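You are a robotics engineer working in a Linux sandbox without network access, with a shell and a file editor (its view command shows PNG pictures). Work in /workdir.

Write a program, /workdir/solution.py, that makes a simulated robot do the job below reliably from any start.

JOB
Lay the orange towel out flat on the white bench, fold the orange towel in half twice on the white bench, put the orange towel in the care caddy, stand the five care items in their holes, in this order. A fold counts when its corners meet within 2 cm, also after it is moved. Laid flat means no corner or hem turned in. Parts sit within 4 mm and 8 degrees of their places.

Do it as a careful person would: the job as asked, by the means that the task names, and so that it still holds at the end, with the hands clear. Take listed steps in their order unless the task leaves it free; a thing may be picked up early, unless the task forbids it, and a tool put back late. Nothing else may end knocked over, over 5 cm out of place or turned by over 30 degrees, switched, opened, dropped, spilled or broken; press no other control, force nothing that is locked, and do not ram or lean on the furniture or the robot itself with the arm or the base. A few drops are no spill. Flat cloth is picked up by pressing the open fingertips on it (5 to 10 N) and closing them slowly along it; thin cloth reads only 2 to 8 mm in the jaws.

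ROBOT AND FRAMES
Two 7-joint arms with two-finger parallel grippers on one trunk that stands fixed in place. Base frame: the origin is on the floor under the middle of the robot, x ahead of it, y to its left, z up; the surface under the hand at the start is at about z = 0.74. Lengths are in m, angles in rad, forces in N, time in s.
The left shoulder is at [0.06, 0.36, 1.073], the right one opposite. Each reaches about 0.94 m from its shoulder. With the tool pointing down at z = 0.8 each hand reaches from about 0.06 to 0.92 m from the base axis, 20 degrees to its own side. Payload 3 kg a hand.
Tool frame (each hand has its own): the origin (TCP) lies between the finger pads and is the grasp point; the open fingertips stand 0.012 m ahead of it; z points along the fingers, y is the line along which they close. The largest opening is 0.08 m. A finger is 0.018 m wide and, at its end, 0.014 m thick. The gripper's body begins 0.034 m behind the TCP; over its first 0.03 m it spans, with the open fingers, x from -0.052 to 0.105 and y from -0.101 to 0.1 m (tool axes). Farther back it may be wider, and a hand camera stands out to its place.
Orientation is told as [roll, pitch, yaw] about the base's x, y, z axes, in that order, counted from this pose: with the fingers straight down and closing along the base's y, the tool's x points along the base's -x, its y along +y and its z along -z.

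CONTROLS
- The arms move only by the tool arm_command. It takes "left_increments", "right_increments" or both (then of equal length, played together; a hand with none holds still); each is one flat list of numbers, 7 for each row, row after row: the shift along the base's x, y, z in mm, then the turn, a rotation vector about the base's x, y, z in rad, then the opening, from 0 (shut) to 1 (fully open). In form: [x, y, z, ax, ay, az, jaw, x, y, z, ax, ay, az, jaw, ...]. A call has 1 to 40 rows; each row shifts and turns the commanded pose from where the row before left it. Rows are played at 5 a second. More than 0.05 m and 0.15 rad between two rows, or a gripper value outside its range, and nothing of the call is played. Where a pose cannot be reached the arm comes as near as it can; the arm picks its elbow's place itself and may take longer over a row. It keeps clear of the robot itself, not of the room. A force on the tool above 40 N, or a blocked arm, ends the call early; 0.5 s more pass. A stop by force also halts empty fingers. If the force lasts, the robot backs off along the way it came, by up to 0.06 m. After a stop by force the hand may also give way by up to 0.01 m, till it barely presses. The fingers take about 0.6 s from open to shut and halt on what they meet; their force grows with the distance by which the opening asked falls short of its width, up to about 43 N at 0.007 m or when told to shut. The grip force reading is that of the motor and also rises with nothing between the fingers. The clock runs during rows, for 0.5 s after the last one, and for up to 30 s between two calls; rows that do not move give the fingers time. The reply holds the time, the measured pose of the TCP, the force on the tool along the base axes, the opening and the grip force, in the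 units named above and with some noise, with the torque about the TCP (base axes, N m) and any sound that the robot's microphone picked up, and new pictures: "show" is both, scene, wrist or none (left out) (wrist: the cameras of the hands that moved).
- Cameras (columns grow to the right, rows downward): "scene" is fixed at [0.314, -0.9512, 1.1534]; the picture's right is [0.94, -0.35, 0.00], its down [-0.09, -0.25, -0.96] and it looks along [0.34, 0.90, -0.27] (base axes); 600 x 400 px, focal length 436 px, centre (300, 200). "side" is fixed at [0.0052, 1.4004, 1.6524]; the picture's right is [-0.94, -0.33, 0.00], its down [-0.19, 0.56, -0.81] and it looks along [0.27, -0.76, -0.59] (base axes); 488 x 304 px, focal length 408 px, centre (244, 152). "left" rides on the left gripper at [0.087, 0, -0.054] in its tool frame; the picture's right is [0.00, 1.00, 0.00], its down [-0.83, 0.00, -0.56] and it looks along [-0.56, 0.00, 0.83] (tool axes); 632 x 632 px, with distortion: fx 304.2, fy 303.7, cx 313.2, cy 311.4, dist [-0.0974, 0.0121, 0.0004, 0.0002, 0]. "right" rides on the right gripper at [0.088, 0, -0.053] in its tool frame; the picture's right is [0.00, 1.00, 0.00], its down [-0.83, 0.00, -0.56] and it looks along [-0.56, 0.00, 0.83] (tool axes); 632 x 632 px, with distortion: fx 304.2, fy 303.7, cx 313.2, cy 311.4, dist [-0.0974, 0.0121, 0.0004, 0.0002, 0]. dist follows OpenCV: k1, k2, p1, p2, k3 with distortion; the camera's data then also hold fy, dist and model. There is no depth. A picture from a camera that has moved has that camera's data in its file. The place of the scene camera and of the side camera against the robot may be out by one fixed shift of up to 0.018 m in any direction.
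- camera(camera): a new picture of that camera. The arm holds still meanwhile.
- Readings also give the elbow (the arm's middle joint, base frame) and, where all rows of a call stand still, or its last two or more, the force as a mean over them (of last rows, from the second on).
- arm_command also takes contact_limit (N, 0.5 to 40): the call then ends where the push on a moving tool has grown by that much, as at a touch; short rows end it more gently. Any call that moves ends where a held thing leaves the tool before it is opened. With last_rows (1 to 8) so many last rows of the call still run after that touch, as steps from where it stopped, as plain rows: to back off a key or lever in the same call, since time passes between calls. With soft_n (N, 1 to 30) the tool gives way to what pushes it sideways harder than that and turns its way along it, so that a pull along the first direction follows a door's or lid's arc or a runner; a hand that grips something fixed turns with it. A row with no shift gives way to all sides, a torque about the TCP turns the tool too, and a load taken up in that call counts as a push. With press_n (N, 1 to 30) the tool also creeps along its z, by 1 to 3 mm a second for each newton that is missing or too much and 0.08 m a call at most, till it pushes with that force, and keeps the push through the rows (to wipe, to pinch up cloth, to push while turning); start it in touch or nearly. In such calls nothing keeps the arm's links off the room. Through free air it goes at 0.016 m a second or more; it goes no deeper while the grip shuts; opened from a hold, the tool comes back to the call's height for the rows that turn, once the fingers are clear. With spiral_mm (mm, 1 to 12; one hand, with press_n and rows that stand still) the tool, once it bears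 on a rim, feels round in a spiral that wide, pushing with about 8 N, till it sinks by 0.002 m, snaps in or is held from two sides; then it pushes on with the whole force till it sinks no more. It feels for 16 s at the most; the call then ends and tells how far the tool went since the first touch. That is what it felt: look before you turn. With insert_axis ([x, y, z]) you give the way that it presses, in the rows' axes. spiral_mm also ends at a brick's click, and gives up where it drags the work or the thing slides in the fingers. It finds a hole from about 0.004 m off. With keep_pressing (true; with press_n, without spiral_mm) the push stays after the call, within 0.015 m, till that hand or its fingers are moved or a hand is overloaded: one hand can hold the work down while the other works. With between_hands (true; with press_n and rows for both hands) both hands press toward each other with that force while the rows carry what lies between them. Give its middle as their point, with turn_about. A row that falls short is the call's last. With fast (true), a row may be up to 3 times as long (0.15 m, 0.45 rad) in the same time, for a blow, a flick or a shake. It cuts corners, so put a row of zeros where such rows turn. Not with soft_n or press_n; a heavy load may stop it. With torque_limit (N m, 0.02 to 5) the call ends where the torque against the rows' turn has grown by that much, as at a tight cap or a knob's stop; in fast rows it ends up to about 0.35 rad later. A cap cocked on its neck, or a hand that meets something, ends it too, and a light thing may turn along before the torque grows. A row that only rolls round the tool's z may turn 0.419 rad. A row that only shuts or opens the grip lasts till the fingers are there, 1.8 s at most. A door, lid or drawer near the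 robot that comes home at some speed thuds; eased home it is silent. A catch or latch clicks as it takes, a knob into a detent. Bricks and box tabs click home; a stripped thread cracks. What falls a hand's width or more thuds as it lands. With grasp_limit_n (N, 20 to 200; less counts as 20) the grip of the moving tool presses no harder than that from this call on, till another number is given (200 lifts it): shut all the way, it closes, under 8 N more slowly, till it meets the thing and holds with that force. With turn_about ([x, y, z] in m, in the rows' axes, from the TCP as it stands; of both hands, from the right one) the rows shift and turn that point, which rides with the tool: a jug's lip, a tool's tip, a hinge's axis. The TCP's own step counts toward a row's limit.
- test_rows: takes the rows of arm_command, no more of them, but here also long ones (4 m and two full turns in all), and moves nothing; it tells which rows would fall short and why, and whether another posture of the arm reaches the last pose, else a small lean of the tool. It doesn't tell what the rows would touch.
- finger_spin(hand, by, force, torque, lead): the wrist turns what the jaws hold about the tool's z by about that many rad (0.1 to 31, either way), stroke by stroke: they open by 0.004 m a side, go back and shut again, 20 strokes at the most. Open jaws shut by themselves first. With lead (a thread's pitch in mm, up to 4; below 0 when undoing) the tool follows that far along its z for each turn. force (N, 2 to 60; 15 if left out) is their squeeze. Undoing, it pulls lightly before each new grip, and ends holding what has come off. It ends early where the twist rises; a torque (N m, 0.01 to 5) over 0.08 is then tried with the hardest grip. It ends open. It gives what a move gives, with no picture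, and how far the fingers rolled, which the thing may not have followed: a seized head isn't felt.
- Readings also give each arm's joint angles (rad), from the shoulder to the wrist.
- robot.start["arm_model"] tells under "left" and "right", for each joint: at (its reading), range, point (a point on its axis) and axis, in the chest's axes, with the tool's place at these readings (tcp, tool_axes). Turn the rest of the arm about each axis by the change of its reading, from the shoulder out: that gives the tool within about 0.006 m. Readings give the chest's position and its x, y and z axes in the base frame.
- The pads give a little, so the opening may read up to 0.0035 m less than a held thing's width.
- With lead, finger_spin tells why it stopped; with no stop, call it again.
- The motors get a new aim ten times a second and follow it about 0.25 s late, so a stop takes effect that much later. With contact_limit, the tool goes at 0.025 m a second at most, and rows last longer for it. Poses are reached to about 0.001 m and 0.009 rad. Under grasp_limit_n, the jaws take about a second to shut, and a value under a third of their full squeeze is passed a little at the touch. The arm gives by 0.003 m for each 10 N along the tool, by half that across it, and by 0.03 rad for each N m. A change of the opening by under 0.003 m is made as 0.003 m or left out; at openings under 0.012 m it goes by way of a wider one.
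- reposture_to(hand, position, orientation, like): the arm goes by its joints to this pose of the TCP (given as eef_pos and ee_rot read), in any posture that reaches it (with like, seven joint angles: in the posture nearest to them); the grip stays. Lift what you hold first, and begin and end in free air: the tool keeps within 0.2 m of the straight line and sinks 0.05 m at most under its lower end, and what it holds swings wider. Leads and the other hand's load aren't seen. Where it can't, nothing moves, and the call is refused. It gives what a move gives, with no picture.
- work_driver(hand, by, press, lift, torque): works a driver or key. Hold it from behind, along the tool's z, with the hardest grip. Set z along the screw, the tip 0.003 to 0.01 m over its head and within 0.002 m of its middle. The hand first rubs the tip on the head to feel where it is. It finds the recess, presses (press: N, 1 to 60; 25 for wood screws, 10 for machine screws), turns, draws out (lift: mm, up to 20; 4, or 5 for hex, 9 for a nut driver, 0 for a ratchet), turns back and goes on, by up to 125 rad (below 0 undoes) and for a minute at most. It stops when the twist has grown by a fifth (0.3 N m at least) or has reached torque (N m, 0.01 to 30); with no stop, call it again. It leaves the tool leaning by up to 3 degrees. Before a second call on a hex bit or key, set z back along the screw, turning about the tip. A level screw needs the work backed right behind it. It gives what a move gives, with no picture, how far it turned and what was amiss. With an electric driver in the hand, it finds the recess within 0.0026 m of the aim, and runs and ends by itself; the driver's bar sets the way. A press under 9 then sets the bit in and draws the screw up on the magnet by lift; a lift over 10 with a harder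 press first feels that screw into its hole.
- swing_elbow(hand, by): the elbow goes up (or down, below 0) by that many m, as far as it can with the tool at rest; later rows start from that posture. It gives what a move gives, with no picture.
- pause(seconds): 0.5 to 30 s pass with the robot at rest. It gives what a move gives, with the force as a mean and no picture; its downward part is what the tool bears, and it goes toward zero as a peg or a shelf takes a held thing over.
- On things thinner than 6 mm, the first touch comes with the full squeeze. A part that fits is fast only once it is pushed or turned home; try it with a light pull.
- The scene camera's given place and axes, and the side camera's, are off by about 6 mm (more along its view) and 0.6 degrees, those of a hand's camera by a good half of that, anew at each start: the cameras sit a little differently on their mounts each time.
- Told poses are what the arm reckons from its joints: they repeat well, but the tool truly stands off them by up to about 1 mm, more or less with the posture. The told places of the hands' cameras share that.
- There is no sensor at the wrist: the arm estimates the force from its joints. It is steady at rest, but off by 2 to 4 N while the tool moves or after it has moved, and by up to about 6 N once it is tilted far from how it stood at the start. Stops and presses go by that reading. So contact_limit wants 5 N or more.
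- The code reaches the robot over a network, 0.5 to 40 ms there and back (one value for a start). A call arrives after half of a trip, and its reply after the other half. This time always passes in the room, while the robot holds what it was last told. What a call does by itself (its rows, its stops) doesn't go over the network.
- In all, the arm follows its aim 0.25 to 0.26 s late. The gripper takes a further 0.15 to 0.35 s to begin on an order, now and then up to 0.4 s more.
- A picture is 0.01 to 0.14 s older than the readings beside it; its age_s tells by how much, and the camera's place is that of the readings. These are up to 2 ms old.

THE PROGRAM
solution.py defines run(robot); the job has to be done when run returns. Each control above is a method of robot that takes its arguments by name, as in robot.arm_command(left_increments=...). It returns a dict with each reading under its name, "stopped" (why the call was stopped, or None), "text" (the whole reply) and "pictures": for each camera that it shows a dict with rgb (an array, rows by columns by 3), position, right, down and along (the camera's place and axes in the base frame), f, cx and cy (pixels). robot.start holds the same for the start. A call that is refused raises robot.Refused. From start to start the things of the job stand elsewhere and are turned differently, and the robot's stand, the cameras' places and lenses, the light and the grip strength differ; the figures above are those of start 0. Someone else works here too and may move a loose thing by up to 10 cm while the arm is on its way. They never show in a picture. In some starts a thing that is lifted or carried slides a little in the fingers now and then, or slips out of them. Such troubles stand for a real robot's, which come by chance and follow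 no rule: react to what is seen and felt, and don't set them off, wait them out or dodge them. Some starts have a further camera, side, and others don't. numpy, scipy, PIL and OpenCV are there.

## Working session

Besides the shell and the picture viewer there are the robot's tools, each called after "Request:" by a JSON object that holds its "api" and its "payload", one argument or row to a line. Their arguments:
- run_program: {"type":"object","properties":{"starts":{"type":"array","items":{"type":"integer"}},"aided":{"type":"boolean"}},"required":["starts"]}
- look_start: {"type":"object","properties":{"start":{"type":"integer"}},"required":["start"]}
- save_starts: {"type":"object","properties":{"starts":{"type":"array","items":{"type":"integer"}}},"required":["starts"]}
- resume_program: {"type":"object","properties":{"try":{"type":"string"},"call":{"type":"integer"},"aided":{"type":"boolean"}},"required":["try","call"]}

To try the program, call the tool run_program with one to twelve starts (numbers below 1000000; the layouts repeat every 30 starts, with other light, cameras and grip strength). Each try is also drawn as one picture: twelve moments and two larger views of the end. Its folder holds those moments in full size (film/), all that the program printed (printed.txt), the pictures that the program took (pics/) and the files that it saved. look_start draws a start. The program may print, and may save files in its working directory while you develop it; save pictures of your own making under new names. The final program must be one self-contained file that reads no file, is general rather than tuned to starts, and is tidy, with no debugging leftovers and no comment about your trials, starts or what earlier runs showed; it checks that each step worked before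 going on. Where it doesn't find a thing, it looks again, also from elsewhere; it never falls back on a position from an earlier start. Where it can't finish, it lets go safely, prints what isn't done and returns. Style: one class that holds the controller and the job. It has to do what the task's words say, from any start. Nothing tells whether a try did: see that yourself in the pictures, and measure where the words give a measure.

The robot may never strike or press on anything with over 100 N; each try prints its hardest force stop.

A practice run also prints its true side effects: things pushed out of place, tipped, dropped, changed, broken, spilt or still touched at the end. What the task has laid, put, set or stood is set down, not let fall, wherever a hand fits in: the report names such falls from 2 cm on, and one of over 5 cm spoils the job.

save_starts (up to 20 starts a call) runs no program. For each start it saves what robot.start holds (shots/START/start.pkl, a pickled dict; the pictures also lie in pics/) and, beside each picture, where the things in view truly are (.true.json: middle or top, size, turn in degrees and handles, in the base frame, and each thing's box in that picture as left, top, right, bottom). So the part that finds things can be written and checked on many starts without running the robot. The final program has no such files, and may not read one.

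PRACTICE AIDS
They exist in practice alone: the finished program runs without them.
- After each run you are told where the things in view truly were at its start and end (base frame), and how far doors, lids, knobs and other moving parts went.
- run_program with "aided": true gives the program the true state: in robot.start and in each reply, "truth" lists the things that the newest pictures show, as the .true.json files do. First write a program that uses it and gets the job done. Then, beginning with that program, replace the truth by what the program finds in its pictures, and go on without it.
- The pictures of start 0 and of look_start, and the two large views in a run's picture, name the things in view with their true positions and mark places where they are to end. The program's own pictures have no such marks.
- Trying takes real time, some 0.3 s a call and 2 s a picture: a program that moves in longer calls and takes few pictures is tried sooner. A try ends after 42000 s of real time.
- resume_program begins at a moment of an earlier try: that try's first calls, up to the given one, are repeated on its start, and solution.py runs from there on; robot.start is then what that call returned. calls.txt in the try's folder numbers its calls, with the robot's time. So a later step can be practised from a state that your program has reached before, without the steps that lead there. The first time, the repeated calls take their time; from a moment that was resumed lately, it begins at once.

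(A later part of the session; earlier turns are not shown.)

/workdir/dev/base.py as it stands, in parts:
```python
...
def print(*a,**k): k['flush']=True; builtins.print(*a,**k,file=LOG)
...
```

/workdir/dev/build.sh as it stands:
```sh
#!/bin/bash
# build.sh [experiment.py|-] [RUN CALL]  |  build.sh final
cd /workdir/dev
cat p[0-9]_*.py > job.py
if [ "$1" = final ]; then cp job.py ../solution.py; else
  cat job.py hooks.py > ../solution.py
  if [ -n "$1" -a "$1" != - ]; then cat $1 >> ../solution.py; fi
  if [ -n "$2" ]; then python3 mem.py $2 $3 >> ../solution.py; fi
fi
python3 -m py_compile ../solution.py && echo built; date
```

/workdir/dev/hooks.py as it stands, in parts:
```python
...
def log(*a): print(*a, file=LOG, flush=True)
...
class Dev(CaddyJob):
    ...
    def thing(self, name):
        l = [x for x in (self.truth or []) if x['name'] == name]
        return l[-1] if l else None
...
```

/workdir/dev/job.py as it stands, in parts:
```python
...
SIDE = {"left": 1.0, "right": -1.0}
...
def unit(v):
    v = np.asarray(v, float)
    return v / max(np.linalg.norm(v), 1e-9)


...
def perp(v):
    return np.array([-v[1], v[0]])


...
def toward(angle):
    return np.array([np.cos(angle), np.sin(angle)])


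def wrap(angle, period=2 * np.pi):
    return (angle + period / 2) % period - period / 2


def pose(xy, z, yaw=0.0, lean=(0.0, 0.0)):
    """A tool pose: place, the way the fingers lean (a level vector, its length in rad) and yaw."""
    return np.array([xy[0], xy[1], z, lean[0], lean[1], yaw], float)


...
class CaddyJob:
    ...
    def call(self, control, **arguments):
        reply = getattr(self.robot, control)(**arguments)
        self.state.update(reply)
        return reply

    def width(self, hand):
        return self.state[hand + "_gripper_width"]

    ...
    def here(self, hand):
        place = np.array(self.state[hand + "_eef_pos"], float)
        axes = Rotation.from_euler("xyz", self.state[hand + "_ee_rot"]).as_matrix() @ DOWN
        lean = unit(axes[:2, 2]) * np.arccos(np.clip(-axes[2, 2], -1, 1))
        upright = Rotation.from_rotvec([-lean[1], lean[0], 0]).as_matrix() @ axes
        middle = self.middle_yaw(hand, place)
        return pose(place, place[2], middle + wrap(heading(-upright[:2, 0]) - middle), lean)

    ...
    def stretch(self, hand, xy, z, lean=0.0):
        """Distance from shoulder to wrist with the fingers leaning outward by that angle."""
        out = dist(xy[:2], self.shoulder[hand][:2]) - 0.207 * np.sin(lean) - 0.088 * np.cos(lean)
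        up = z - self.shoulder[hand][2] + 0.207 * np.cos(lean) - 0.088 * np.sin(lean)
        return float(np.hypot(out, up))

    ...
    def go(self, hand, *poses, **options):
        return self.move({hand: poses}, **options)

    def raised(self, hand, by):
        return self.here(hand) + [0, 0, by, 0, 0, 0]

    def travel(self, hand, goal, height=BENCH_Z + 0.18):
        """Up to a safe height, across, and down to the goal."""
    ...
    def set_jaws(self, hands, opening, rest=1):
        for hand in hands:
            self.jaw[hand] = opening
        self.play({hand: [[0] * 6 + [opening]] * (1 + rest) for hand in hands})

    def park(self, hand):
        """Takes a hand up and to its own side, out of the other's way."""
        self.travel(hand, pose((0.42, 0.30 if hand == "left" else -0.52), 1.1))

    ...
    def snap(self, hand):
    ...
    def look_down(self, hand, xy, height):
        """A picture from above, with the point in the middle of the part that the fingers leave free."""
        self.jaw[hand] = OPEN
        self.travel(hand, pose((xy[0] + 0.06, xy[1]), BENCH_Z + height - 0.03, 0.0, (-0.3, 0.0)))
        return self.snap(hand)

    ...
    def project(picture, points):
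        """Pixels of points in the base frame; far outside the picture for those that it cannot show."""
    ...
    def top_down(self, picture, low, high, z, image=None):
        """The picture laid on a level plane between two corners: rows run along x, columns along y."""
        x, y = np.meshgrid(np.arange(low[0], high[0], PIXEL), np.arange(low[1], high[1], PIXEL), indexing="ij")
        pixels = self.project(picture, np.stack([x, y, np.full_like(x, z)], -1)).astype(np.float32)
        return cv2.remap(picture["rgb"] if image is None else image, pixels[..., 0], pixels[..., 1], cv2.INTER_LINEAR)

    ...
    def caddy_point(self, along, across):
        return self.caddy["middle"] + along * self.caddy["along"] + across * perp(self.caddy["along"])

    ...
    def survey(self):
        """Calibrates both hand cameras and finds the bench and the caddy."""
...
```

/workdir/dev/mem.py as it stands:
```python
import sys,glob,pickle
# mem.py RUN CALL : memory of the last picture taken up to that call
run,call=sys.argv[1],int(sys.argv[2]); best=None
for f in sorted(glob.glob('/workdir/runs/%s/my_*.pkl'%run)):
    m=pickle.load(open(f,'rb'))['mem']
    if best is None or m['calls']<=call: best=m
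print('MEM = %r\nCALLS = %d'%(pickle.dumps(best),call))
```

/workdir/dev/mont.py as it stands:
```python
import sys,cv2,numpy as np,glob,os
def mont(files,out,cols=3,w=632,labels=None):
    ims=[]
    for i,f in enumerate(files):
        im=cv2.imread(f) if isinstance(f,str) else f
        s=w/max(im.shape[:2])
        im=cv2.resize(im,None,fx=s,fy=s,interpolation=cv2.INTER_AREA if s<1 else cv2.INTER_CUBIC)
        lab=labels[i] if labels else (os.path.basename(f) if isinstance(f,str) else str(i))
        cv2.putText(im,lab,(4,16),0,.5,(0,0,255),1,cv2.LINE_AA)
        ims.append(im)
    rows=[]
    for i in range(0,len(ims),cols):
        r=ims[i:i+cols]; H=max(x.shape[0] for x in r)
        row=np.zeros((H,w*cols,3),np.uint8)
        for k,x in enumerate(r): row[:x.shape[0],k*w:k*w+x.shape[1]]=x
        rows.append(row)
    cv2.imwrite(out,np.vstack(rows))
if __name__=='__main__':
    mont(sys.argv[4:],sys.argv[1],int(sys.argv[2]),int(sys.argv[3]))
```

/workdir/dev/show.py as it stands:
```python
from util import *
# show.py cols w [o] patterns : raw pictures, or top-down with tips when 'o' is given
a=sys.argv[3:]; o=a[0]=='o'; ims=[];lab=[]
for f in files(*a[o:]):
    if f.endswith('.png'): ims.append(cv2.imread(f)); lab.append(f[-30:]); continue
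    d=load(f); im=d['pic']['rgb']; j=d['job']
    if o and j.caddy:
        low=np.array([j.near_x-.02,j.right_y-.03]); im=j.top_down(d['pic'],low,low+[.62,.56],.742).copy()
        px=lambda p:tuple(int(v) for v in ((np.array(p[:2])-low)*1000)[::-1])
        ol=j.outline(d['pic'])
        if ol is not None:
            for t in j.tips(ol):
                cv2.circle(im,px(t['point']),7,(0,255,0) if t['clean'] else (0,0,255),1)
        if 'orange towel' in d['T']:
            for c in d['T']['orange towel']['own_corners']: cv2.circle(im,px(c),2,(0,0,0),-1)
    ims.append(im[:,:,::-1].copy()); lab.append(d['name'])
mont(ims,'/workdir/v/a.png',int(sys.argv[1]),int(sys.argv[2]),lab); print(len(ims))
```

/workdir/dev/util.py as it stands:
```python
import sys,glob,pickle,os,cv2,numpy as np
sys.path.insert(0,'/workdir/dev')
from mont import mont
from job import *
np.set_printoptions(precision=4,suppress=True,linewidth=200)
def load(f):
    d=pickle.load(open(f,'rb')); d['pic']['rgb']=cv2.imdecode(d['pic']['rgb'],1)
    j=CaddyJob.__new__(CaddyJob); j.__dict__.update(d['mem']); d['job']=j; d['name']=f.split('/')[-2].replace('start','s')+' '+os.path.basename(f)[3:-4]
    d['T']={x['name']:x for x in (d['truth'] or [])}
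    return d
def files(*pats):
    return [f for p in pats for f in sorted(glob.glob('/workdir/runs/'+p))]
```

View /workdir/v/a.png

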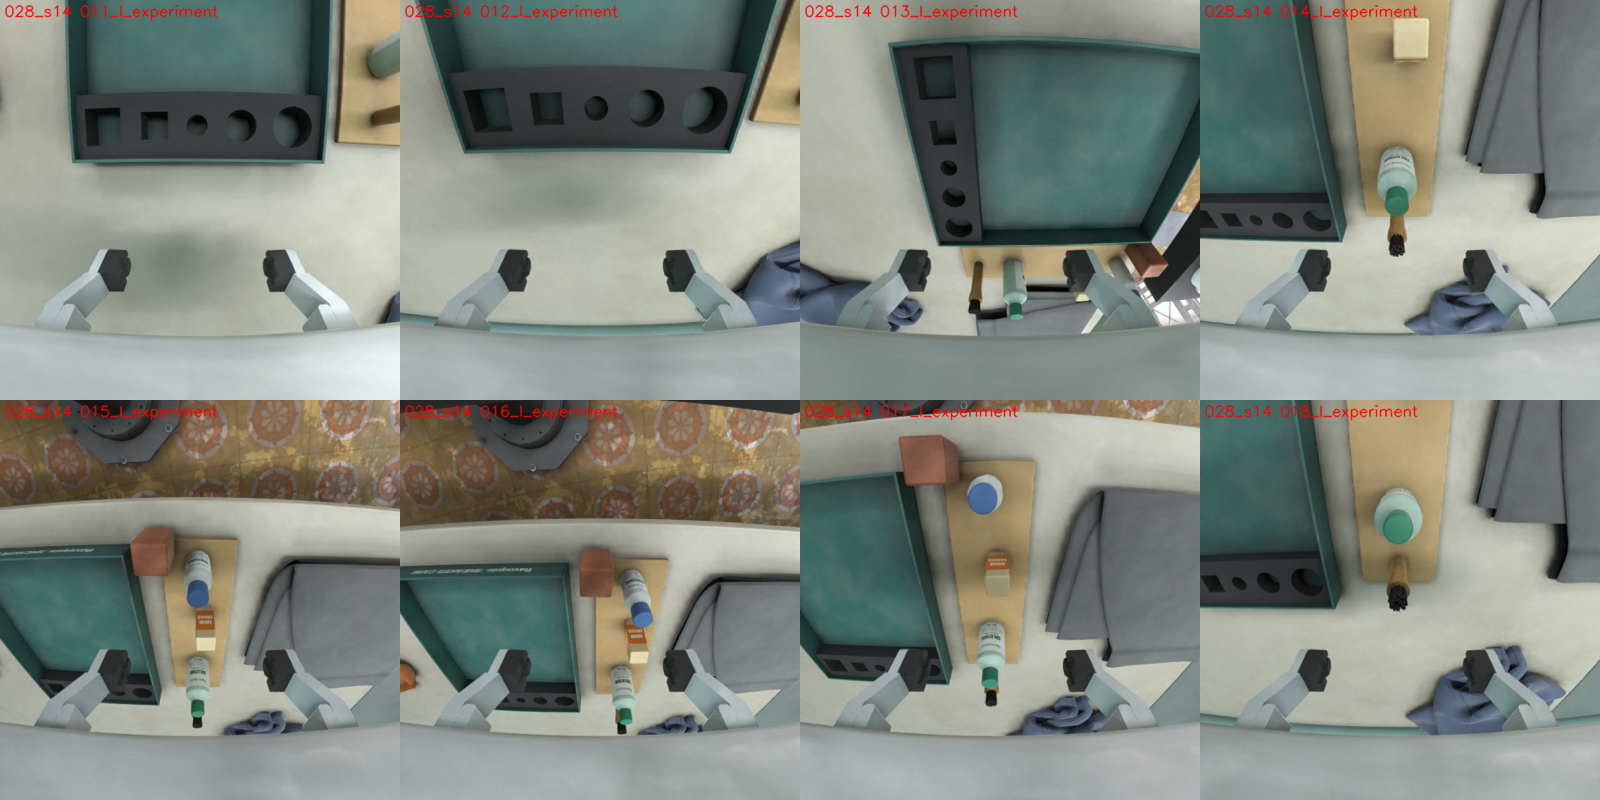

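```bash
cd /workdir/dev; grep -E "#(2[0-9]|3[0-9]) " ../runs/028_start14/log.txt | sed 's/ F\[[^]]*\]//g; s/(\[\[.*//; s/   */ /g' | cut -c1-170 | grep -v PIC; grep TEXT ../runs/028_start14/log.txt | cut -c1-300
cat > t5.py <<'E'
from util import *
ims=[];lab=[]
fs=files('028_start14/my_01[0-3]*')
for f in fs:
    d=load(f); j=d['job']; c=np.array(d['T']['care caddy']['centre'][:2])
    import job as J; J.PIXEL=0.00025
    im=j.top_down(d['pic'],c+[.085,-.125],c+[.165,.125],0.770)
    im=np.clip((im.astype(float)-20)*2.6,0,255).astype(np.uint8)
    for y in np.arange(-.12,.121,.01): cv2.line(im,(int((y+.125)*4000),0),(int((y+.125)*4000),12 if abs(y)>.001 else 30),(255,0,0),1)
    for x in np.arange(.09,.161,.01): cv2.line(im,(0,int((x-.085)*4000)),(12,int((x-.085)*4000)),(255,0,0),1)
    ims.append(im[:,:,::-1].copy())
cv2.imwrite('/workdir/v/a.png',np.vstack(ims))
E
python3 t5.py
```

```text
 #20 t=20.6 l[ 0.686 0.103 0.96 -0.304 -0.002 0.001] w0.0802 g0 Q [0.26 0.7 0.14 1.3 0.02 1.43 0.38]
 #22 t=22.0 l[ 0.711 0.104 0.86 -0.398 -0.003 0.001] w0.0802 g0 Q [0.26 1. 0.13 1.02 0.03 1.5 0.35]
 #24 t=23.3 l[ 0.686 0.104 0.871 -0.003 0.001 -0. ] w0.0802 g0 Q [ 0.31 0.63 0.08 1.69 -0.07 0.82 0.43]
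 #26 t=26.9 l[ 0.566 0.103 0.901 0.003 -0. 1.558] w0.0802 g0 Q [ 0.59 0.3 -0.12 2.15 0.05 0.69 1.99]
 #28 t=30.3 l[ 0.543 0.299 0.899 0.004 0.005 -0.002] w0.0802 g0 Q [ 0.26 0.1 -0.13 2.44 0.02 0.59 0.12]
 #30 t=32.3 l[ 0.355 0.299 0.9 0.003 -0.003 0.002] w0.0802 g0 Q [ 0.26 -0.42 -0.08 3.03 -0.06 0.53 0.24]
 #32 t=33.7 l[ 0.333 0.256 0.9 -0.004 0.005 0.002] w0.0802 g0 Q [ 0.82 -0.52 -0.61 3.03 -0.52 0.61 0.71]
 #34 t=35.3 l[ 0.432 0.308 0.901 0.001 -0.002 -0.004] w0.0802 g0 Q [ 0.92 -0.26 -0.85 2.79 -0.38 0.56 0.4 ]
 #36 t=37.0 l[ 0.602 0.298 0.899 -0.004 -0.004 -0.002] w0.0802 g0 Q [ 0.91 0.36 -0.79 2.22 0.4 0.71 -0.17]
```

View /workdir/v/a.png

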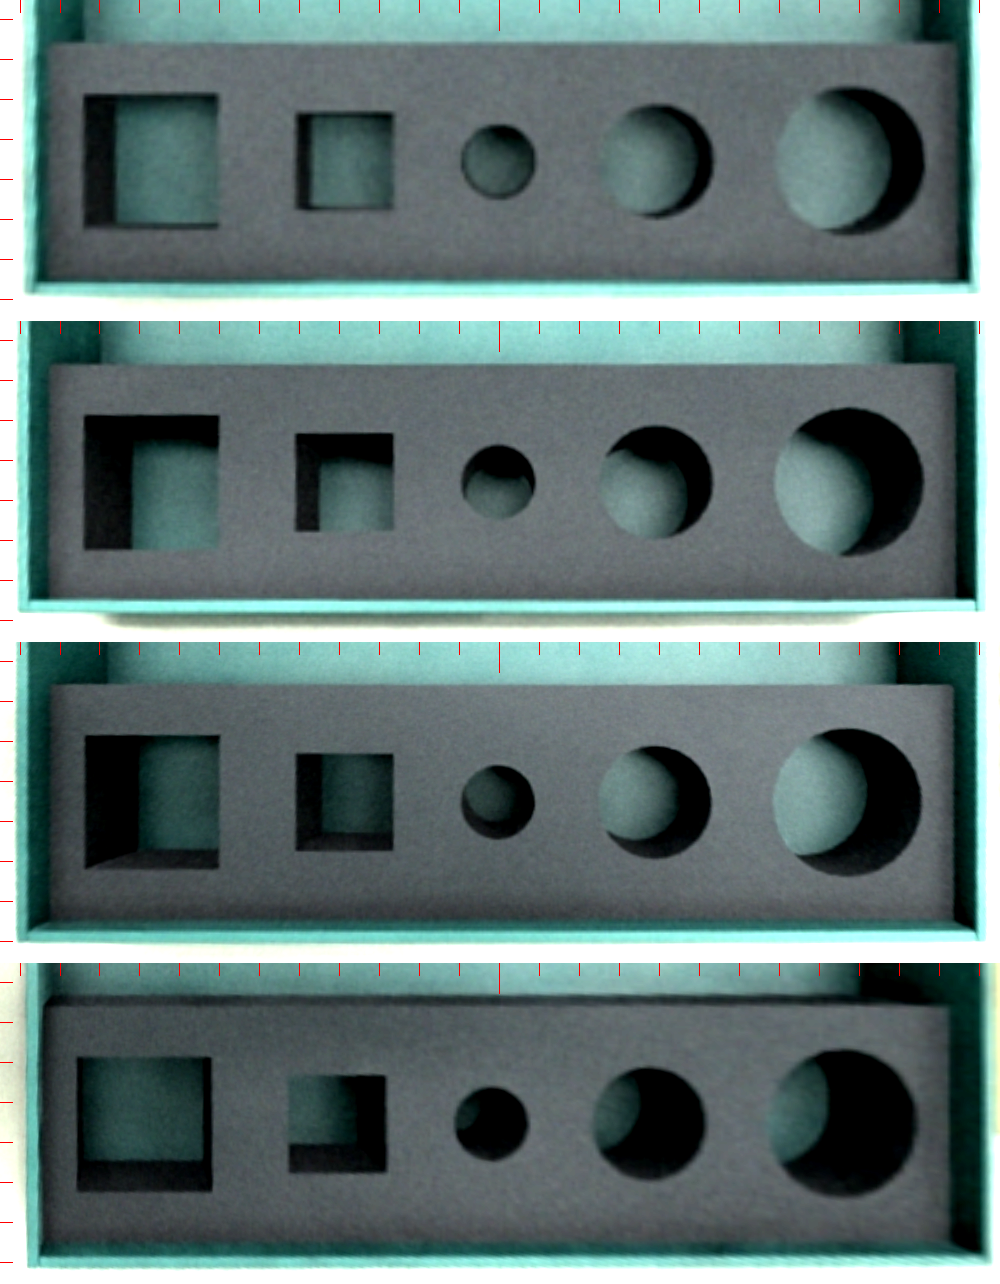

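```bash
cd /workdir/dev; cat > t6.py <<'E'
from util import *
import job as J
rows=[]
# side views of items, rectified on an upright plane through the axis
def side(d,c,z0=0.735,z1=0.85,w=0.03,px=0.00025):
    j=d['job']; p=d['pic']; v=unit(np.array(c[:2])-p['position'][:2]); s=perp(v)
    a,z=np.meshgrid(np.arange(-w,w,px),np.arange(z1,z0,-px))
    P=np.stack([c[0]+a*s[0],c[1]+a*s[1],z],-1); uv=j.project(p,P).astype(np.float32)
    im=cv2.remap(p['rgb'],uv[...,0],uv[...,1],cv2.INTER_CUBIC)
    for zz in np.arange(0.74,0.851,0.01): cv2.line(im,(0,int((z1-zz)/px)),(15,int((z1-zz)/px)),(255,0,0),1)
    for aa in np.arange(-.02,.021,.01): cv2.line(im,(int((aa+w)/px),0),(int((aa+w)/px),10),(255,0,0),1)
    return im[:,:,::-1]
d=load(files('028_start23/my_013*')[0]); d2=load(files('028_start23/my_007*')[0])
ims=[]
for n in ('green solution bottle','round dauber brush'):
    ims.append(side(d,d2['T'][n]['centre']))
d=load(files('028_start23/my_010*')[0])
ims.append(side(d,d2['T']['round dauber brush']['centre']))
d=load(files('028_start14/my_016*')[0]); d2=load(files('028_start14/my_007*')[0])
for n in ('mini whitener bottle','suede eraser','cedar block'):
    ims.append(side(d,d2['T'][n]['centre']))
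top=np.hstack(ims)
ims=[]
for f in files('028_start6/my_*_l_*')[2:5]+files('028_start6/my_*_l_*')[-4:-3]:
    d=load(f); J.PIXEL=0.0004
    c=np.array([0.255,0.273]); im=d['job'].top_down(d['pic'],c-.072,c+.0719,0.753); ims.append(im[:,:,::-1])
cv2.imwrite('/workdir/v/a.png',np.vstack([top,np.hstack(ims)]))
E
python3 t6.py
```

```text
(no output)
```

View /workdir/v/a.png

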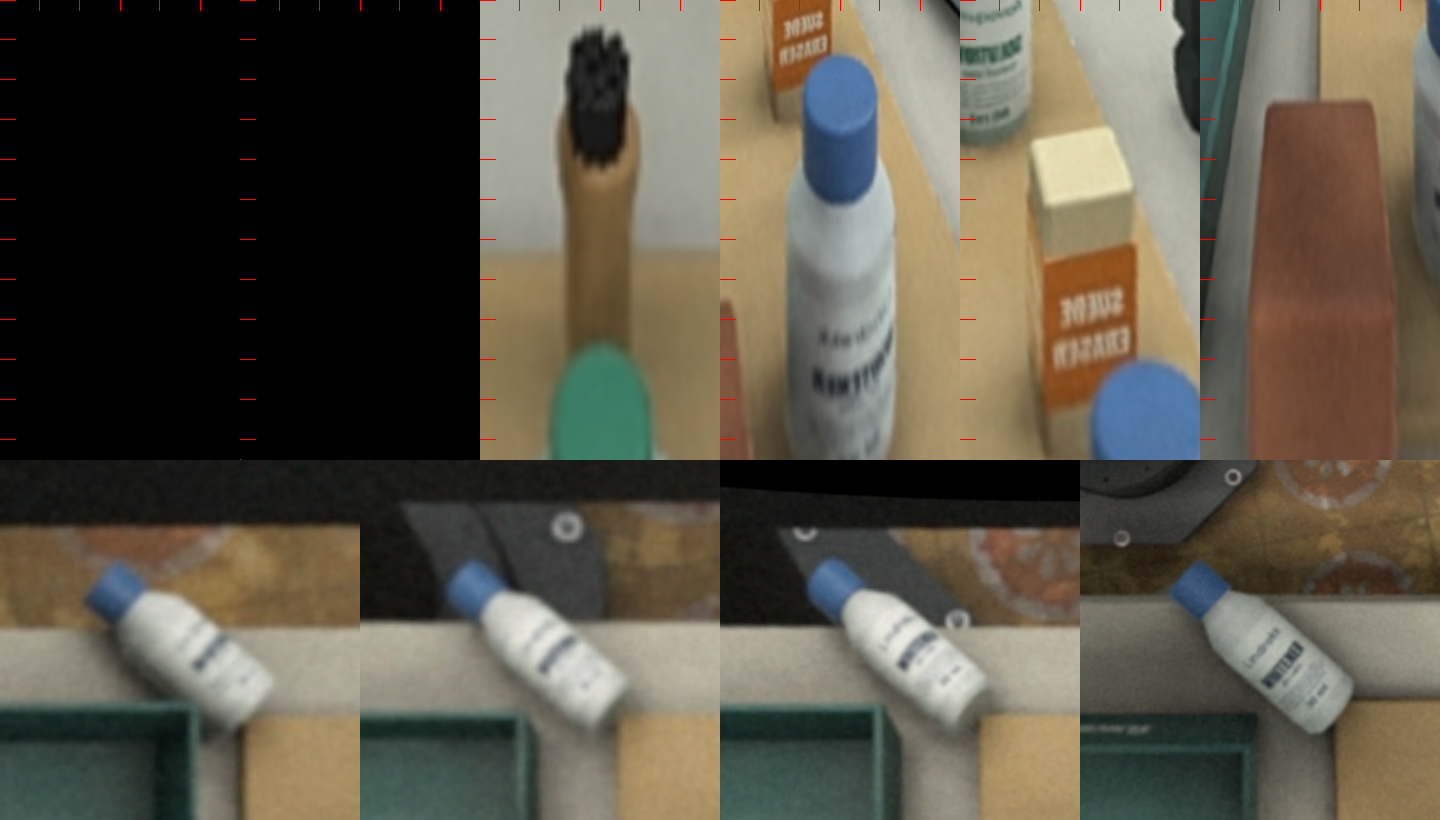

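```bash
cd /workdir/dev; cat > t7.py <<'E'
from util import *
import json
def shot(s,cam):
    st=pickle.load(open(f'/workdir/shots/{s}/start.pkl','rb')); p=dict(st['pictures'][cam])
    p["axes"] = np.array([p["right"], p["down"], p["along"]], float); p['position']=np.array(p['position'])
    p["lens"] = np.array([[p["f"], 0, p["cx"] - 0.5],[0, p.get("fy", p["f"]), p["cy"] - 0.5], [0, 0, 1]]); p["dist"] = np.array(p.get("dist", np.zeros(5)), float)
    T={}
    for f in glob.glob(f'/workdir/shots/{s}/pics/*.true.json'):
        t=json.load(open(f))
        for x in (t if isinstance(t,list) else t.get('things',t)):
            if 'centre' in x: T[x['name']]=x
    return p,T
if __name__=='__main__':
  S={}
  items=[]
  for s in list(range(32))+[35,36,44,66]:
    items.append(shot(s,'left'))
  for f in files('028_*/my_*_l_*'):
    d=load(f)
    if d['pic']['position'][2]>1.0: 
        T=dict(d['T']); items.append((d['pic'],T))
  def col(p,P):
    uv=CaddyJob.project(p,np.array(P,float)); u,v=int(round(uv[0])),int(round(uv[1]))
    if not(5<u<626 and 5<v<385): return None
    return p['rgb'][v-1:v+2,u-1:u+2].reshape(-1,3).mean(0)+2
  for p,T in items:
    if 'care caddy' not in T or 'stock board' not in T: continue
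    c=np.array(T['care caddy']['centre']); b=np.array(T['stock board']['centre'])
    w=[col(p,[b[0]+dx,b[1]+dy,.74]) for dx in (.19,.21) for dy in (-.1,0,.06)]+[col(p,[b[0]+dx,b[1]+.065,.74]) for dx in (-.1,0,.1)]
    w=[x for x in w if x is not None]
    if len(w)<3: continue
    w=np.median(w,0)
    P={n:[*T[n]['centre'][:2],T[n]['foot_top_z'][1]] for n in T if n.split()[0] in('green','mini','round','suede','cedar') and T[n]['tilt']==0}
    P['board']=b+[0.03,0.035,.004]; P['caddy']=c+[0,0.05,-.014]; P['rack']=c+[.15,.02,.012]; P['shorts']=b+[0,.2,.025]
    S.setdefault('white',[]).append([*np.log(w[[0,2]]/w[1]),w.mean()])
    for n,q in P.items():
        x=col(p,q)
        if x is not None:
            x=x/w; S.setdefault(n,[]).append([np.log(x[0]/x[1]),np.log(x[2]/x[1]),x.max()])
  for n,v in S.items():
    v=np.array(v); print('%-24s'%n,len(v),*[np.percentile(v[:,k],[0,5,50,95,100]).round(2) for k in range(3)])
E
python3 t7.py
```

```text
Traceback (most recent call last):
  File "/workdir/dev/t7.py", line 28, in <module>
    c=np.array(T['care caddy']['centre']); b=np.array(T['stock board']['centre'])
               ~~~~~~~~~~~~~~~^^^^^^^^^^
KeyError: 'centre'
```

```bash
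cd /workdir/dev; sed -i "s/d\['T'\]={x\['name'\]:x for x in (d\['truth'\] or \[\])}/d['T']={x['name']:x for x in (d['truth'] or []) if 'centre' in x}/" util.py; python3 t7.py
```

```text
white                    56 [-0.14 -0.04  0.01  0.08  0.11] [-0.15 -0.14 -0.07 -0.02  0.05] [124.72 141.83 165.01 193.05 217.59]
green solution bottle    45 [-0.73 -0.72 -0.61 -0.42 -0.39] [-0.15 -0.14 -0.11 -0.06 -0.05] [0.65 0.68 0.81 0.98 0.98]
round dauber brush       50 [-0.04 -0.02  0.02  0.09  0.12] [-0.06 -0.01  0.05  0.09  0.12] [0.1  0.11 0.19 0.33 0.45]
suede eraser             46 [0.04 0.04 0.07 0.08 0.09] [-0.18 -0.17 -0.15 -0.14 -0.14] [0.94 1.   1.22 1.38 1.4 ]
cedar block              27 [0.31 0.32 0.36 0.41 0.41] [-0.15 -0.14 -0.11 -0.08 -0.08] [0.76 0.81 0.88 1.   1.1 ]
board                    54 [-0.21 -0.18  0.14  0.15  0.15] [-0.27 -0.26 -0.23  0.    0.01] [0.76 0.82 0.96 1.1  1.14]
caddy                    53 [-0.42 -0.4  -0.35 -0.32 -0.3 ] [0.01 0.02 0.04 0.05 0.05] [0.5  0.53 0.64 0.75 0.76]
rack                     50 [-0.41 -0.25 -0.04 -0.01 -0.  ] [0.02 0.05 0.09 0.11 0.13] [0.22 0.29 0.33 0.36 0.42]
shorts                   43 [-0.06 -0.06 -0.04 -0.02 -0.02] [0.07 0.08 0.09 0.1  0.11] [0.54 0.56 0.6  0.66 0.68]
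mini whitener bottle     15 [-0.34 -0.34 -0.28 -0.24 -0.23] [0.33 0.34 0.36 0.41 0.42] [1.02 1.04 1.09 1.15 1.15]
```

```bash
cd /workdir/dev; cat > e14.py <<'E'
ITEMS = {'green solution bottle': (0.092, 0.005, 0.0875, False), 'mini whitener bottle': (0.08, 0.004, 0.039, False), 'cedar block': (0.055, 0.006, -0.087, True),
         'suede eraser': (0.062, 0.008, -0.039, True), 'round dauber brush': (0.085, 0.014, 0.0, False)}
def experiment(job):
    job.survey()
    rng = np.random.default_rng(int(job.state['right_joint angles'][0] * 1e6) % 100000)
    board = job.caddy_point(-0.015, 0.195)
    for name, (height, depth, across, square) in ITEMS.items():
        job.look_down('left', board, 0.4)
        t = job.thing(name); c = np.array([x for x in job.truth if x['name'] == 'care caddy' and 'centre' in x][0]['centre'][:2])
        if t['tilt']: continue
        xy = np.array(t['centre'][:2]); top = t['foot_top_z'][1]
        hand = 'left' if job.stretch('left', xy, top) > 0.215 else 'right'
        if hand == 'right': job.travel('left', pose((0.35, 0.62), 1.12))
        else: job.park('right')
        yaw = (np.pi if hand == 'right' else 0.0) + (wrap(np.radians(t['yaw']), np.pi / 2) if square else 0.0)
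        job.jaw[hand] = 0.055
        job.travel(hand, pose(xy, top + 0.05, yaw), 0.93); job.snap(hand)
        job.go(hand, pose(xy, top + 0.016, yaw), pose(xy, top - depth, yaw), step=0.015)
        job.set_jaws([hand], 0.0); log('GRIP', name, job.width(hand))
        hole = c + [0.1253, across]; err = rng.uniform(0.001, 0.003) * toward(rng.uniform(0, 7)); log('ERR', err)
        yaw2 = -SIDE[hand] * np.pi / 2; foot = height - depth
        job.go(hand, job.raised(hand, 0.02), step=0.01)
        job.travel(hand, pose(hole + err, 0.77 + foot + 0.02, yaw2), 0.845 + foot); job.snap(hand); log('HELD', job.thing(name))
        job.go(hand, pose(hole + err, 0.77 + foot + 0.003, yaw2), step=0.01, rest=1)
        r = job.call('arm_command', **{hand + '_increments': [0.0] * 7 * 10}, press_n=8, spiral_mm=5)
        log('DEPTH', name, job.here(hand)[2] - foot - 0.744, job.here(hand)[:2] - hole); job.snap(hand); log('IN', job.thing(name))
        job.set_jaws([hand], job.width(hand) + 0.012)
        job.go(hand, job.raised(hand, 0.1), step=0.02); job.snap(hand); log('OUT', job.thing(name), c + [0.1253, across])
        if hand == 'right': job.park('right')
    job.look_down('left', job.caddy_point(0.1, 0), 0.3)
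E
./build.sh e14.py
```

```text
built
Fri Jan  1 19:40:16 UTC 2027
```

Request:
{"api": "run_program", "payload": {
  "starts": [0,14,5,20],
  "aided": true
}}

```text
start 0: the program ran to its end; ended at 159 s after 94 calls; force stops 0; side effects: none; picture: runs/029_start0/film.png
truly, at the start (base frame, m): orange towel middle [0.44, -0.198, 0.761], its own corners [[0.451, -0.31, 0.747], [0.416, -0.243, 0.741], [0.533, -0.151, 0.754], [0.415, -0.204, 0.741]], 19% lying open; white bench top [0.64, 0.179, 0.74], turned 90.0 degrees; care caddy top [0.415, 0.154, 0.744], turned 90.0 degrees; green solution bottle middle [0.492, 0.349, 0.794], turned -90.0 degrees; mini whitener bottle middle [0.306, 0.349, 0.788], turned -90.0 degrees; round dauber brush middle [0.552, 0.349, 0.79], turned -90.0 degrees; suede eraser middle [0.428, 0.349, 0.779], turned -90.0 degrees; cedar block middle [0.366, 0.349, 0.775], turned -90.0 degrees; stock board middle [0.43, 0.349, 0.744], turned -90.0 degrees; care caddy middle [0.445, 0.154, 0.758], turned -90.0 degrees; folded grey shorts middle [0.436, 0.579, 0.764], turned -89.0 degrees; folded black shorts middle [0.428, 0.576, 0.748], turned -91.0 degrees
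truly, at the end (base frame, m): orange towel middle [0.44, -0.198, 0.761], its own corners [[0.451, -0.31, 0.747], [0.416, -0.243, 0.741], [0.533, -0.151, 0.754], [0.415, -0.204, 0.741]], 19% lying open; white bench top [0.64, 0.179, 0.74], turned 90.0 degrees; care caddy top [0.414, 0.153, 0.744], turned 90.0 degrees; green solution bottle middle [0.569, 0.24, 0.79], turned 179.0 degrees; mini whitener bottle middle [0.569, 0.191, 0.784], turned 180.0 degrees; round dauber brush middle [0.561, 0.138, 0.8], turned -153.0 degrees; suede eraser middle [0.568, 0.112, 0.775], turned 180.0 degrees; cedar block middle [0.568, 0.063, 0.771], turned 180.0 degrees; care caddy middle [0.444, 0.153, 0.758], turned -90.0 degrees; stock board middle [0.43, 0.349, 0.744], turned -90.0 degrees

start 14: the program ran to its end; ended at 7 s after 7 calls; force stops 0; side effects: none; picture: runs/029_start14/film.png
truly, at the start (base frame, m): orange towel middle [0.579, -0.236, 0.764], its own corners [[0.638, -0.328, 0.756], [0.583, -0.293, 0.741], [0.638, -0.18, 0.741], [0.552, -0.272, 0.768]], 17% lying open; white bench top [0.69, 0.129, 0.74], turned 90.0 degrees; care caddy top [0.465, 0.104, 0.744], turned 90.0 degrees; green solution bottle middle [0.542, 0.299, 0.794], turned -90.0 degrees; mini whitener bottle middle [0.356, 0.299, 0.788], turned -90.0 degrees; round dauber brush middle [0.602, 0.299, 0.79], turned -90.0 degrees; suede eraser middle [0.432, 0.308, 0.779], turned -179.0 degrees; cedar block middle [0.332, 0.256, 0.775], turned -2.0 degrees; stock board middle [0.48, 0.299, 0.744], turned -90.0 degrees; care caddy middle [0.495, 0.104, 0.758], turned -90.0 degrees; folded grey shorts middle [0.486, 0.529, 0.764], turned -89.0 degrees; folded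 black shorts middle [0.478, 0.526, 0.748], turned -91.0 degrees
truly, at the end (base frame, m): orange towel middle [0.579, -0.236, 0.764], its own corners [[0.638, -0.328, 0.756], [0.583, -0.293, 0.741], [0.638, -0.18, 0.741], [0.552, -0.272, 0.768]], 17% lying open; white bench top [0.69, 0.129, 0.74], turned 90.0 degrees; care caddy top [0.465, 0.104, 0.744], turned 90.0 degrees; green solution bottle middle [0.542, 0.299, 0.794], turned -90.0 degrees; mini whitener bottle middle [0.356, 0.299, 0.788], turned -90.0 degrees; round dauber brush middle [0.602, 0.299, 0.79], turned -90.0 degrees; suede eraser middle [0.432, 0.308, 0.779], turned -179.0 degrees; cedar block middle [0.332, 0.256, 0.775], turned -2.0 degrees; stock board middle [0.48, 0.299, 0.744], turned -90.0 degrees; folded grey shorts middle [0.486, 0.529, 0.764], turned -89.0 degrees; care caddy middle [0.495, 0.104, 0.758], turned -90.0 degrees; folded black shorts middle [0.478, 0.526, 0.748], turned -91.0 degrees
RuntimeError: the bench was not found

start 5: the program ran to its end; ended at 174 s after 92 calls; force stops 0; side effects: none; picture: runs/029_start5/film.png
truly, at the start (base frame, m): orange towel middle [0.523, -0.303, 0.763], its own corners [[0.546, -0.403, 0.749], [0.485, -0.353, 0.741], [0.599, -0.171, 0.761], [0.484, -0.339, 0.741]], 24% lying open; white bench top [0.64, 0.079, 0.74], turned 90.0 degrees; care caddy top [0.415, 0.054, 0.744], turned 90.0 degrees; green solution bottle middle [0.492, 0.249, 0.794], turned -90.0 degrees; mini whitener bottle middle [0.285, 0.225, 0.788], turned 162.0 degrees; round dauber brush middle [0.552, 0.249, 0.79], turned -90.0 degrees; suede eraser middle [0.414, 0.258, 0.779], turned -70.0 degrees; cedar block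 middle [0.366, 0.249, 0.775], turned -90.0 degrees; stock board middle [0.43, 0.249, 0.744], turned -90.0 degrees; care caddy middle [0.445, 0.054, 0.758], turned -90.0 degrees; folded grey shorts middle [0.436, 0.479, 0.764], turned -89.0 degrees; folded black shorts middle [0.428, 0.476, 0.748], turned -91.0 degrees
truly, at the end (base frame, m): orange towel middle [0.523, -0.303, 0.763], its own corners [[0.546, -0.403, 0.749], [0.485, -0.353, 0.741], [0.599, -0.171, 0.761], [0.484, -0.339, 0.741]], 24% lying open; white bench top [0.64, 0.079, 0.74], turned 90.0 degrees; care caddy top [0.404, 0.051, 0.744], turned 90.0 degrees; green solution bottle middle [0.56, 0.139, 0.79], turned -173.0 degrees; mini whitener bottle middle [0.559, 0.09, 0.784], turned 80.0 degrees; round dauber brush middle [0.559, 0.05, 0.786], turned 180.0 degrees; suede eraser middle [0.558, 0.01, 0.775], turned 180.0 degrees; cedar block middle [0.56, -0.038, 0.771], turned 180.0 degrees; care caddy middle [0.434, 0.051, 0.758], turned -90.0 degrees; stock board middle [0.43, 0.249, 0.744], turned -90.0 degrees

start 20: the program ran to its end; ended at 170 s after 97 calls; force stops 0; side effects: none; picture: runs/029_start20/film.png
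truly, at the start (base frame, m): orange towel middle [0.641, -0.362, 0.764], its own corners [[0.681, -0.466, 0.746], [0.619, -0.394, 0.741], [0.705, -0.286, 0.763], [0.61, -0.406, 0.741]], 19% lying open; white bench top [0.74, 0.029, 0.74], turned 90.0 degrees; care caddy top [0.515, 0.004, 0.744], turned 90.0 degrees; green solution bottle middle [0.592, 0.199, 0.794], turned -90.0 degrees; mini whitener bottle middle [0.406, 0.199, 0.788], turned -90.0 degrees; round dauber brush middle [0.652, 0.199, 0.79], turned -90.0 degrees; suede eraser middle [0.528, 0.199, 0.779], turned -90.0 degrees; cedar block middle [0.466, 0.199, 0.775], turned -90.0 degrees; stock board middle [0.53, 0.199, 0.744], turned -90.0 degrees; care caddy middle [0.545, 0.004, 0.758], turned -90.0 degrees; folded grey shorts middle [0.536, 0.429, 0.764], turned -89.0 degrees; folded black shorts middle [0.528, 0.426, 0.748], turned -91.0 degrees
truly, at the end (base frame, m): orange towel middle [0.641, -0.362, 0.764], its own corners [[0.681, -0.466, 0.746], [0.619, -0.394, 0.741], [0.705, -0.286, 0.763], [0.61, -0.406, 0.741]], 19% lying open; white bench top [0.74, 0.029, 0.74], turned 90.0 degrees; care caddy top [0.507, 0.005, 0.744], turned 90.0 degrees; green solution bottle middle [0.661, 0.094, 0.79], turned -170.0 degrees; mini whitener bottle middle [0.662, 0.045, 0.784], turned -179.0 degrees; round dauber brush middle [0.661, 0.005, 0.787], turned -171.0 degrees; suede eraser middle [0.661, -0.035, 0.775], turned -180.0 degrees; cedar block middle [0.661, -0.082, 0.771], turned 180.0 degrees; care caddy middle [0.537, 0.005, 0.758], turned -90.0 degrees; stock board middle [0.53, 0.199, 0.744], turned -90.0 degrees
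```

```bash
cd /workdir/dev; for s in 0 5 20; do echo == $s; grep -E "GRIP|ERR|DEPTH|TEXT" ../runs/029_start$s/log.txt | cut -c1-330; done; cat ../runs/029_start14/log.txt | cut -c1-200 | tail -22;  python3 show.py 3 520 '029_start14/my_*'
```

```text
== 0
GRIP green solution bottle 0.0179
ERR [0.002 0.001]
      TEXT ['the left tool went since the first touch: [-0.004, -0.0009, -0.0241]', 'stopped in row 10 (left hand): it sank and bears again, or is held from two sides; the commanded pose is now the measured one']
DEPTH green solution bottle -0.0009000000000000119 [-0.001 -0.001]
GRIP mini whitener bottle 0.0175
ERR [0.003 0.   ]
      TEXT ['the right tool went since the first touch: [-0.0006, -0.0008, -0.0221]', 'stopped in row 10 (right hand): it sank and bears again, or is held from two sides; the commanded pose is now the measured one']
DEPTH mini whitener bottle -0.00039999999999995595 [0.001 0.   ]
GRIP cedar block 0.032
ERR [-0.002 -0.001]
      TEXT ['the left tool went since the first touch: [0.0004, -0.0016, -0.0238]', 'stopped in row 10 (left hand): it sank and bears again, or is held from two sides; the commanded pose is now the measured one']
DEPTH cedar block 9.999999999998899e-05 [-0.001 -0.004]
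GRIP suede eraser 0.0205
ERR [ 0.001 -0.001]
      TEXT ['the left tool went since the first touch: [-0.0046, -0.0024, -0.0238]', 'stopped in row 10 (left hand): it sank and bears again, or is held from two sides; the commanded pose is now the measured one']
DEPTH suede eraser 0.0011999999999999789 [-0.003 -0.004]
GRIP round dauber brush 0.0196
ERR [-0.001  0.002]
      TEXT ['the left tool went since the first touch: [0.0023, -0.0052, -0.0025]']
DEPTH round dauber brush 0.020499999999999963 [ 0.001 -0.004]
== 5
GRIP green solution bottle 0.0179
ERR [-0.001  0.002]
      TEXT ['the left tool went since the first touch: [-0.0057, 0.0021, 0.0002]']
DEPTH green solution bottle 0.0 [-0.005  0.004]
GRIP mini whitener bottle 0.0175
ERR [-0.002  0.   ]
      TEXT ['the right tool went since the first touch: [-0.0069, -0.0021, -0.0008]']
DEPTH mini whitener bottle -0.0011999999999999789 [-0.009 -0.002]
GRIP cedar block 0.0319
ERR [-0.001 -0.001]
      TEXT ['the left tool went since the first touch: [0.0013, -0.0014, -0.024]', 'stopped in row 10 (left hand): it sank and bears again, or is held from two sides; the commanded pose is now the measured one']
DEPTH cedar block -9.999999999998899e-05 [ 0.    -0.002]
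GRIP suede eraser 0.0201
ERR [0.003 0.001]
      TEXT ['the left tool went since the first touch: [-0.0039, -0.0029, -0.0241]', 'stopped in row 10 (left hand): it sank and bears again, or is held from two sides; the commanded pose is now the measured one']
DEPTH suede eraser 9.999999999998899e-05 [-0.001 -0.001]
GRIP round dauber brush 0.0198
ERR [0.002 0.   ]
      TEXT ['the left tool went since the first touch: [-0.0033, -0.0007, -0.024]', 'stopped in row 10 (left hand): it sank and bears again, or is held from two sides; the commanded pose is now the measured one']
DEPTH round dauber brush -9.999999999998899e-05 [-0.    -0.001]
== 20
      TEXT ['left hand out of reach, approached as far as the arm can: row 2 (row 2: the arm is stretched; short by 0.038 m and 0.0 rad)']
GRIP green solution bottle 0.018
ERR [-0.002  0.001]
      TEXT ['the left tool went since the first touch: [-0.0051, 0.0047, -0.0002]']
DEPTH green solution bottle -0.0004999999999999449 [-0.005  0.006]
GRIP mini whitener bottle 0.0177
ERR [0.002 0.002]
      TEXT ['the left tool went since the first touch: [-0.0024, 0.0001, -0.0236]', 'stopped in row 10 (left hand): it sank and bears again, or is held from two sides; the commanded pose is now the measured one']
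DEPTH mini whitener bottle -0.00039999999999995595 [-0.     0.002]
GRIP cedar block 0.0315
ERR [ 0.001 -0.001]
      TEXT ['the left tool went since the first touch: [-0.0026, 0.0003, -0.0237]', 'stopped in row 10 (left hand): it sank and bears again, or is held from two sides; the commanded pose is now the measured one']
DEPTH cedar block 0.0 [-0.002 -0.001]
GRIP suede eraser 0.0208
ERR [0.001 0.001]
      TEXT ['the left tool went since the first touch: [-0.0019, -0.0032, -0.0239]', 'stopped in row 10 (left hand): it sank and bears again, or is held from two sides; the commanded pose is now the measured one']
DEPTH suede eraser 0.00039999999999995595 [-0.002 -0.002]
GRIP round dauber brush 0.0198
ERR [-0.002 -0.001]
      TEXT ['the left tool went since the first touch: [-0.0062, -0.0008, -0.0027]']
DEPTH round dauber brush -0.0026999999999999247 [-0.008 -0.001]
      TEXT ['left hand out of reach, approached as far as the arm can: row 15 (row 15: the arm is stretched; short by 0.004 m and 0.052 rad)']
      #1 t=1.1 l[ 0.419  0.3    1.101  0.003 -0.002  0.002] F[0.8, 2.7, 0.8] w0.0802 g0  Q [ 0.11 -0.6   0.05  2.57  0.03  1.17  0.14]
      #2 t=2.6 r[ 0.56  -0.271  1.21  -0.298 -0.001 -0.003] F[-2.0, 1.9, 0.4] w0.0802 g0  Q [0.12 0.04 0.03 1.62 0.04 1.78 0.16]
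   PIC 1 #3 right survey ([[0.638, -0.328, 0.756], [0.583, -0.293, 0.741], [0.638, -0.18, 0.741], [0.552, -0.272, 0.768]], 0.17)
< calibrate False
      #4 t=4.5 r[ 0.51  -0.348  1.209 -0.302  0.001 -0.   ] F[-1.2, -1.5, 0.1] w0.0802 g0  Q [ 0.06 -0.14 -0.03  1.83  0.    1.75  0.03]
   PIC 2 #5 right survey ([[0.638, -0.328, 0.756], [0.583, -0.293, 0.741], [0.638, -0.18, 0.741], [0.552, -0.272, 0.768]], 0.17)
< calibrate False
      #6 t=6.9 r[ 0.61  -0.153  1.211 -0.302  0.001 -0.   ] F[-0.9, 1.1, 0.0] w0.0802 g0  Q [0.23 0.32 0.12 1.24 0.07 1.86 0.36]
   PIC 3 #7 right survey ([[0.638, -0.328, 0.756], [0.583, -0.293, 0.741], [0.638, -0.18, 0.741], [0.552, -0.272, 0.768]], 0.17)
< calibrate False
Traceback (most recent call last):
  File "solution.py", line 690, in run
    globals().get('experiment', Dev.run)(job)
    ~~~~~~~~~~~~~~~~~~~~~~~~~~~~~~~~~~~~^^^^^
  File "solution.py", line 697, in experiment
    job.survey()
    ~~~~~~~~~~^^
  File "solution.py", line 310, in survey
    raise RuntimeError("the bench was not found")
RuntimeError: the bench was not found

END {mount: {left: [0. 0. 0.], right: [0. 0. 0.]}, near_x: None, right_y: None, caddy: None}
3
```

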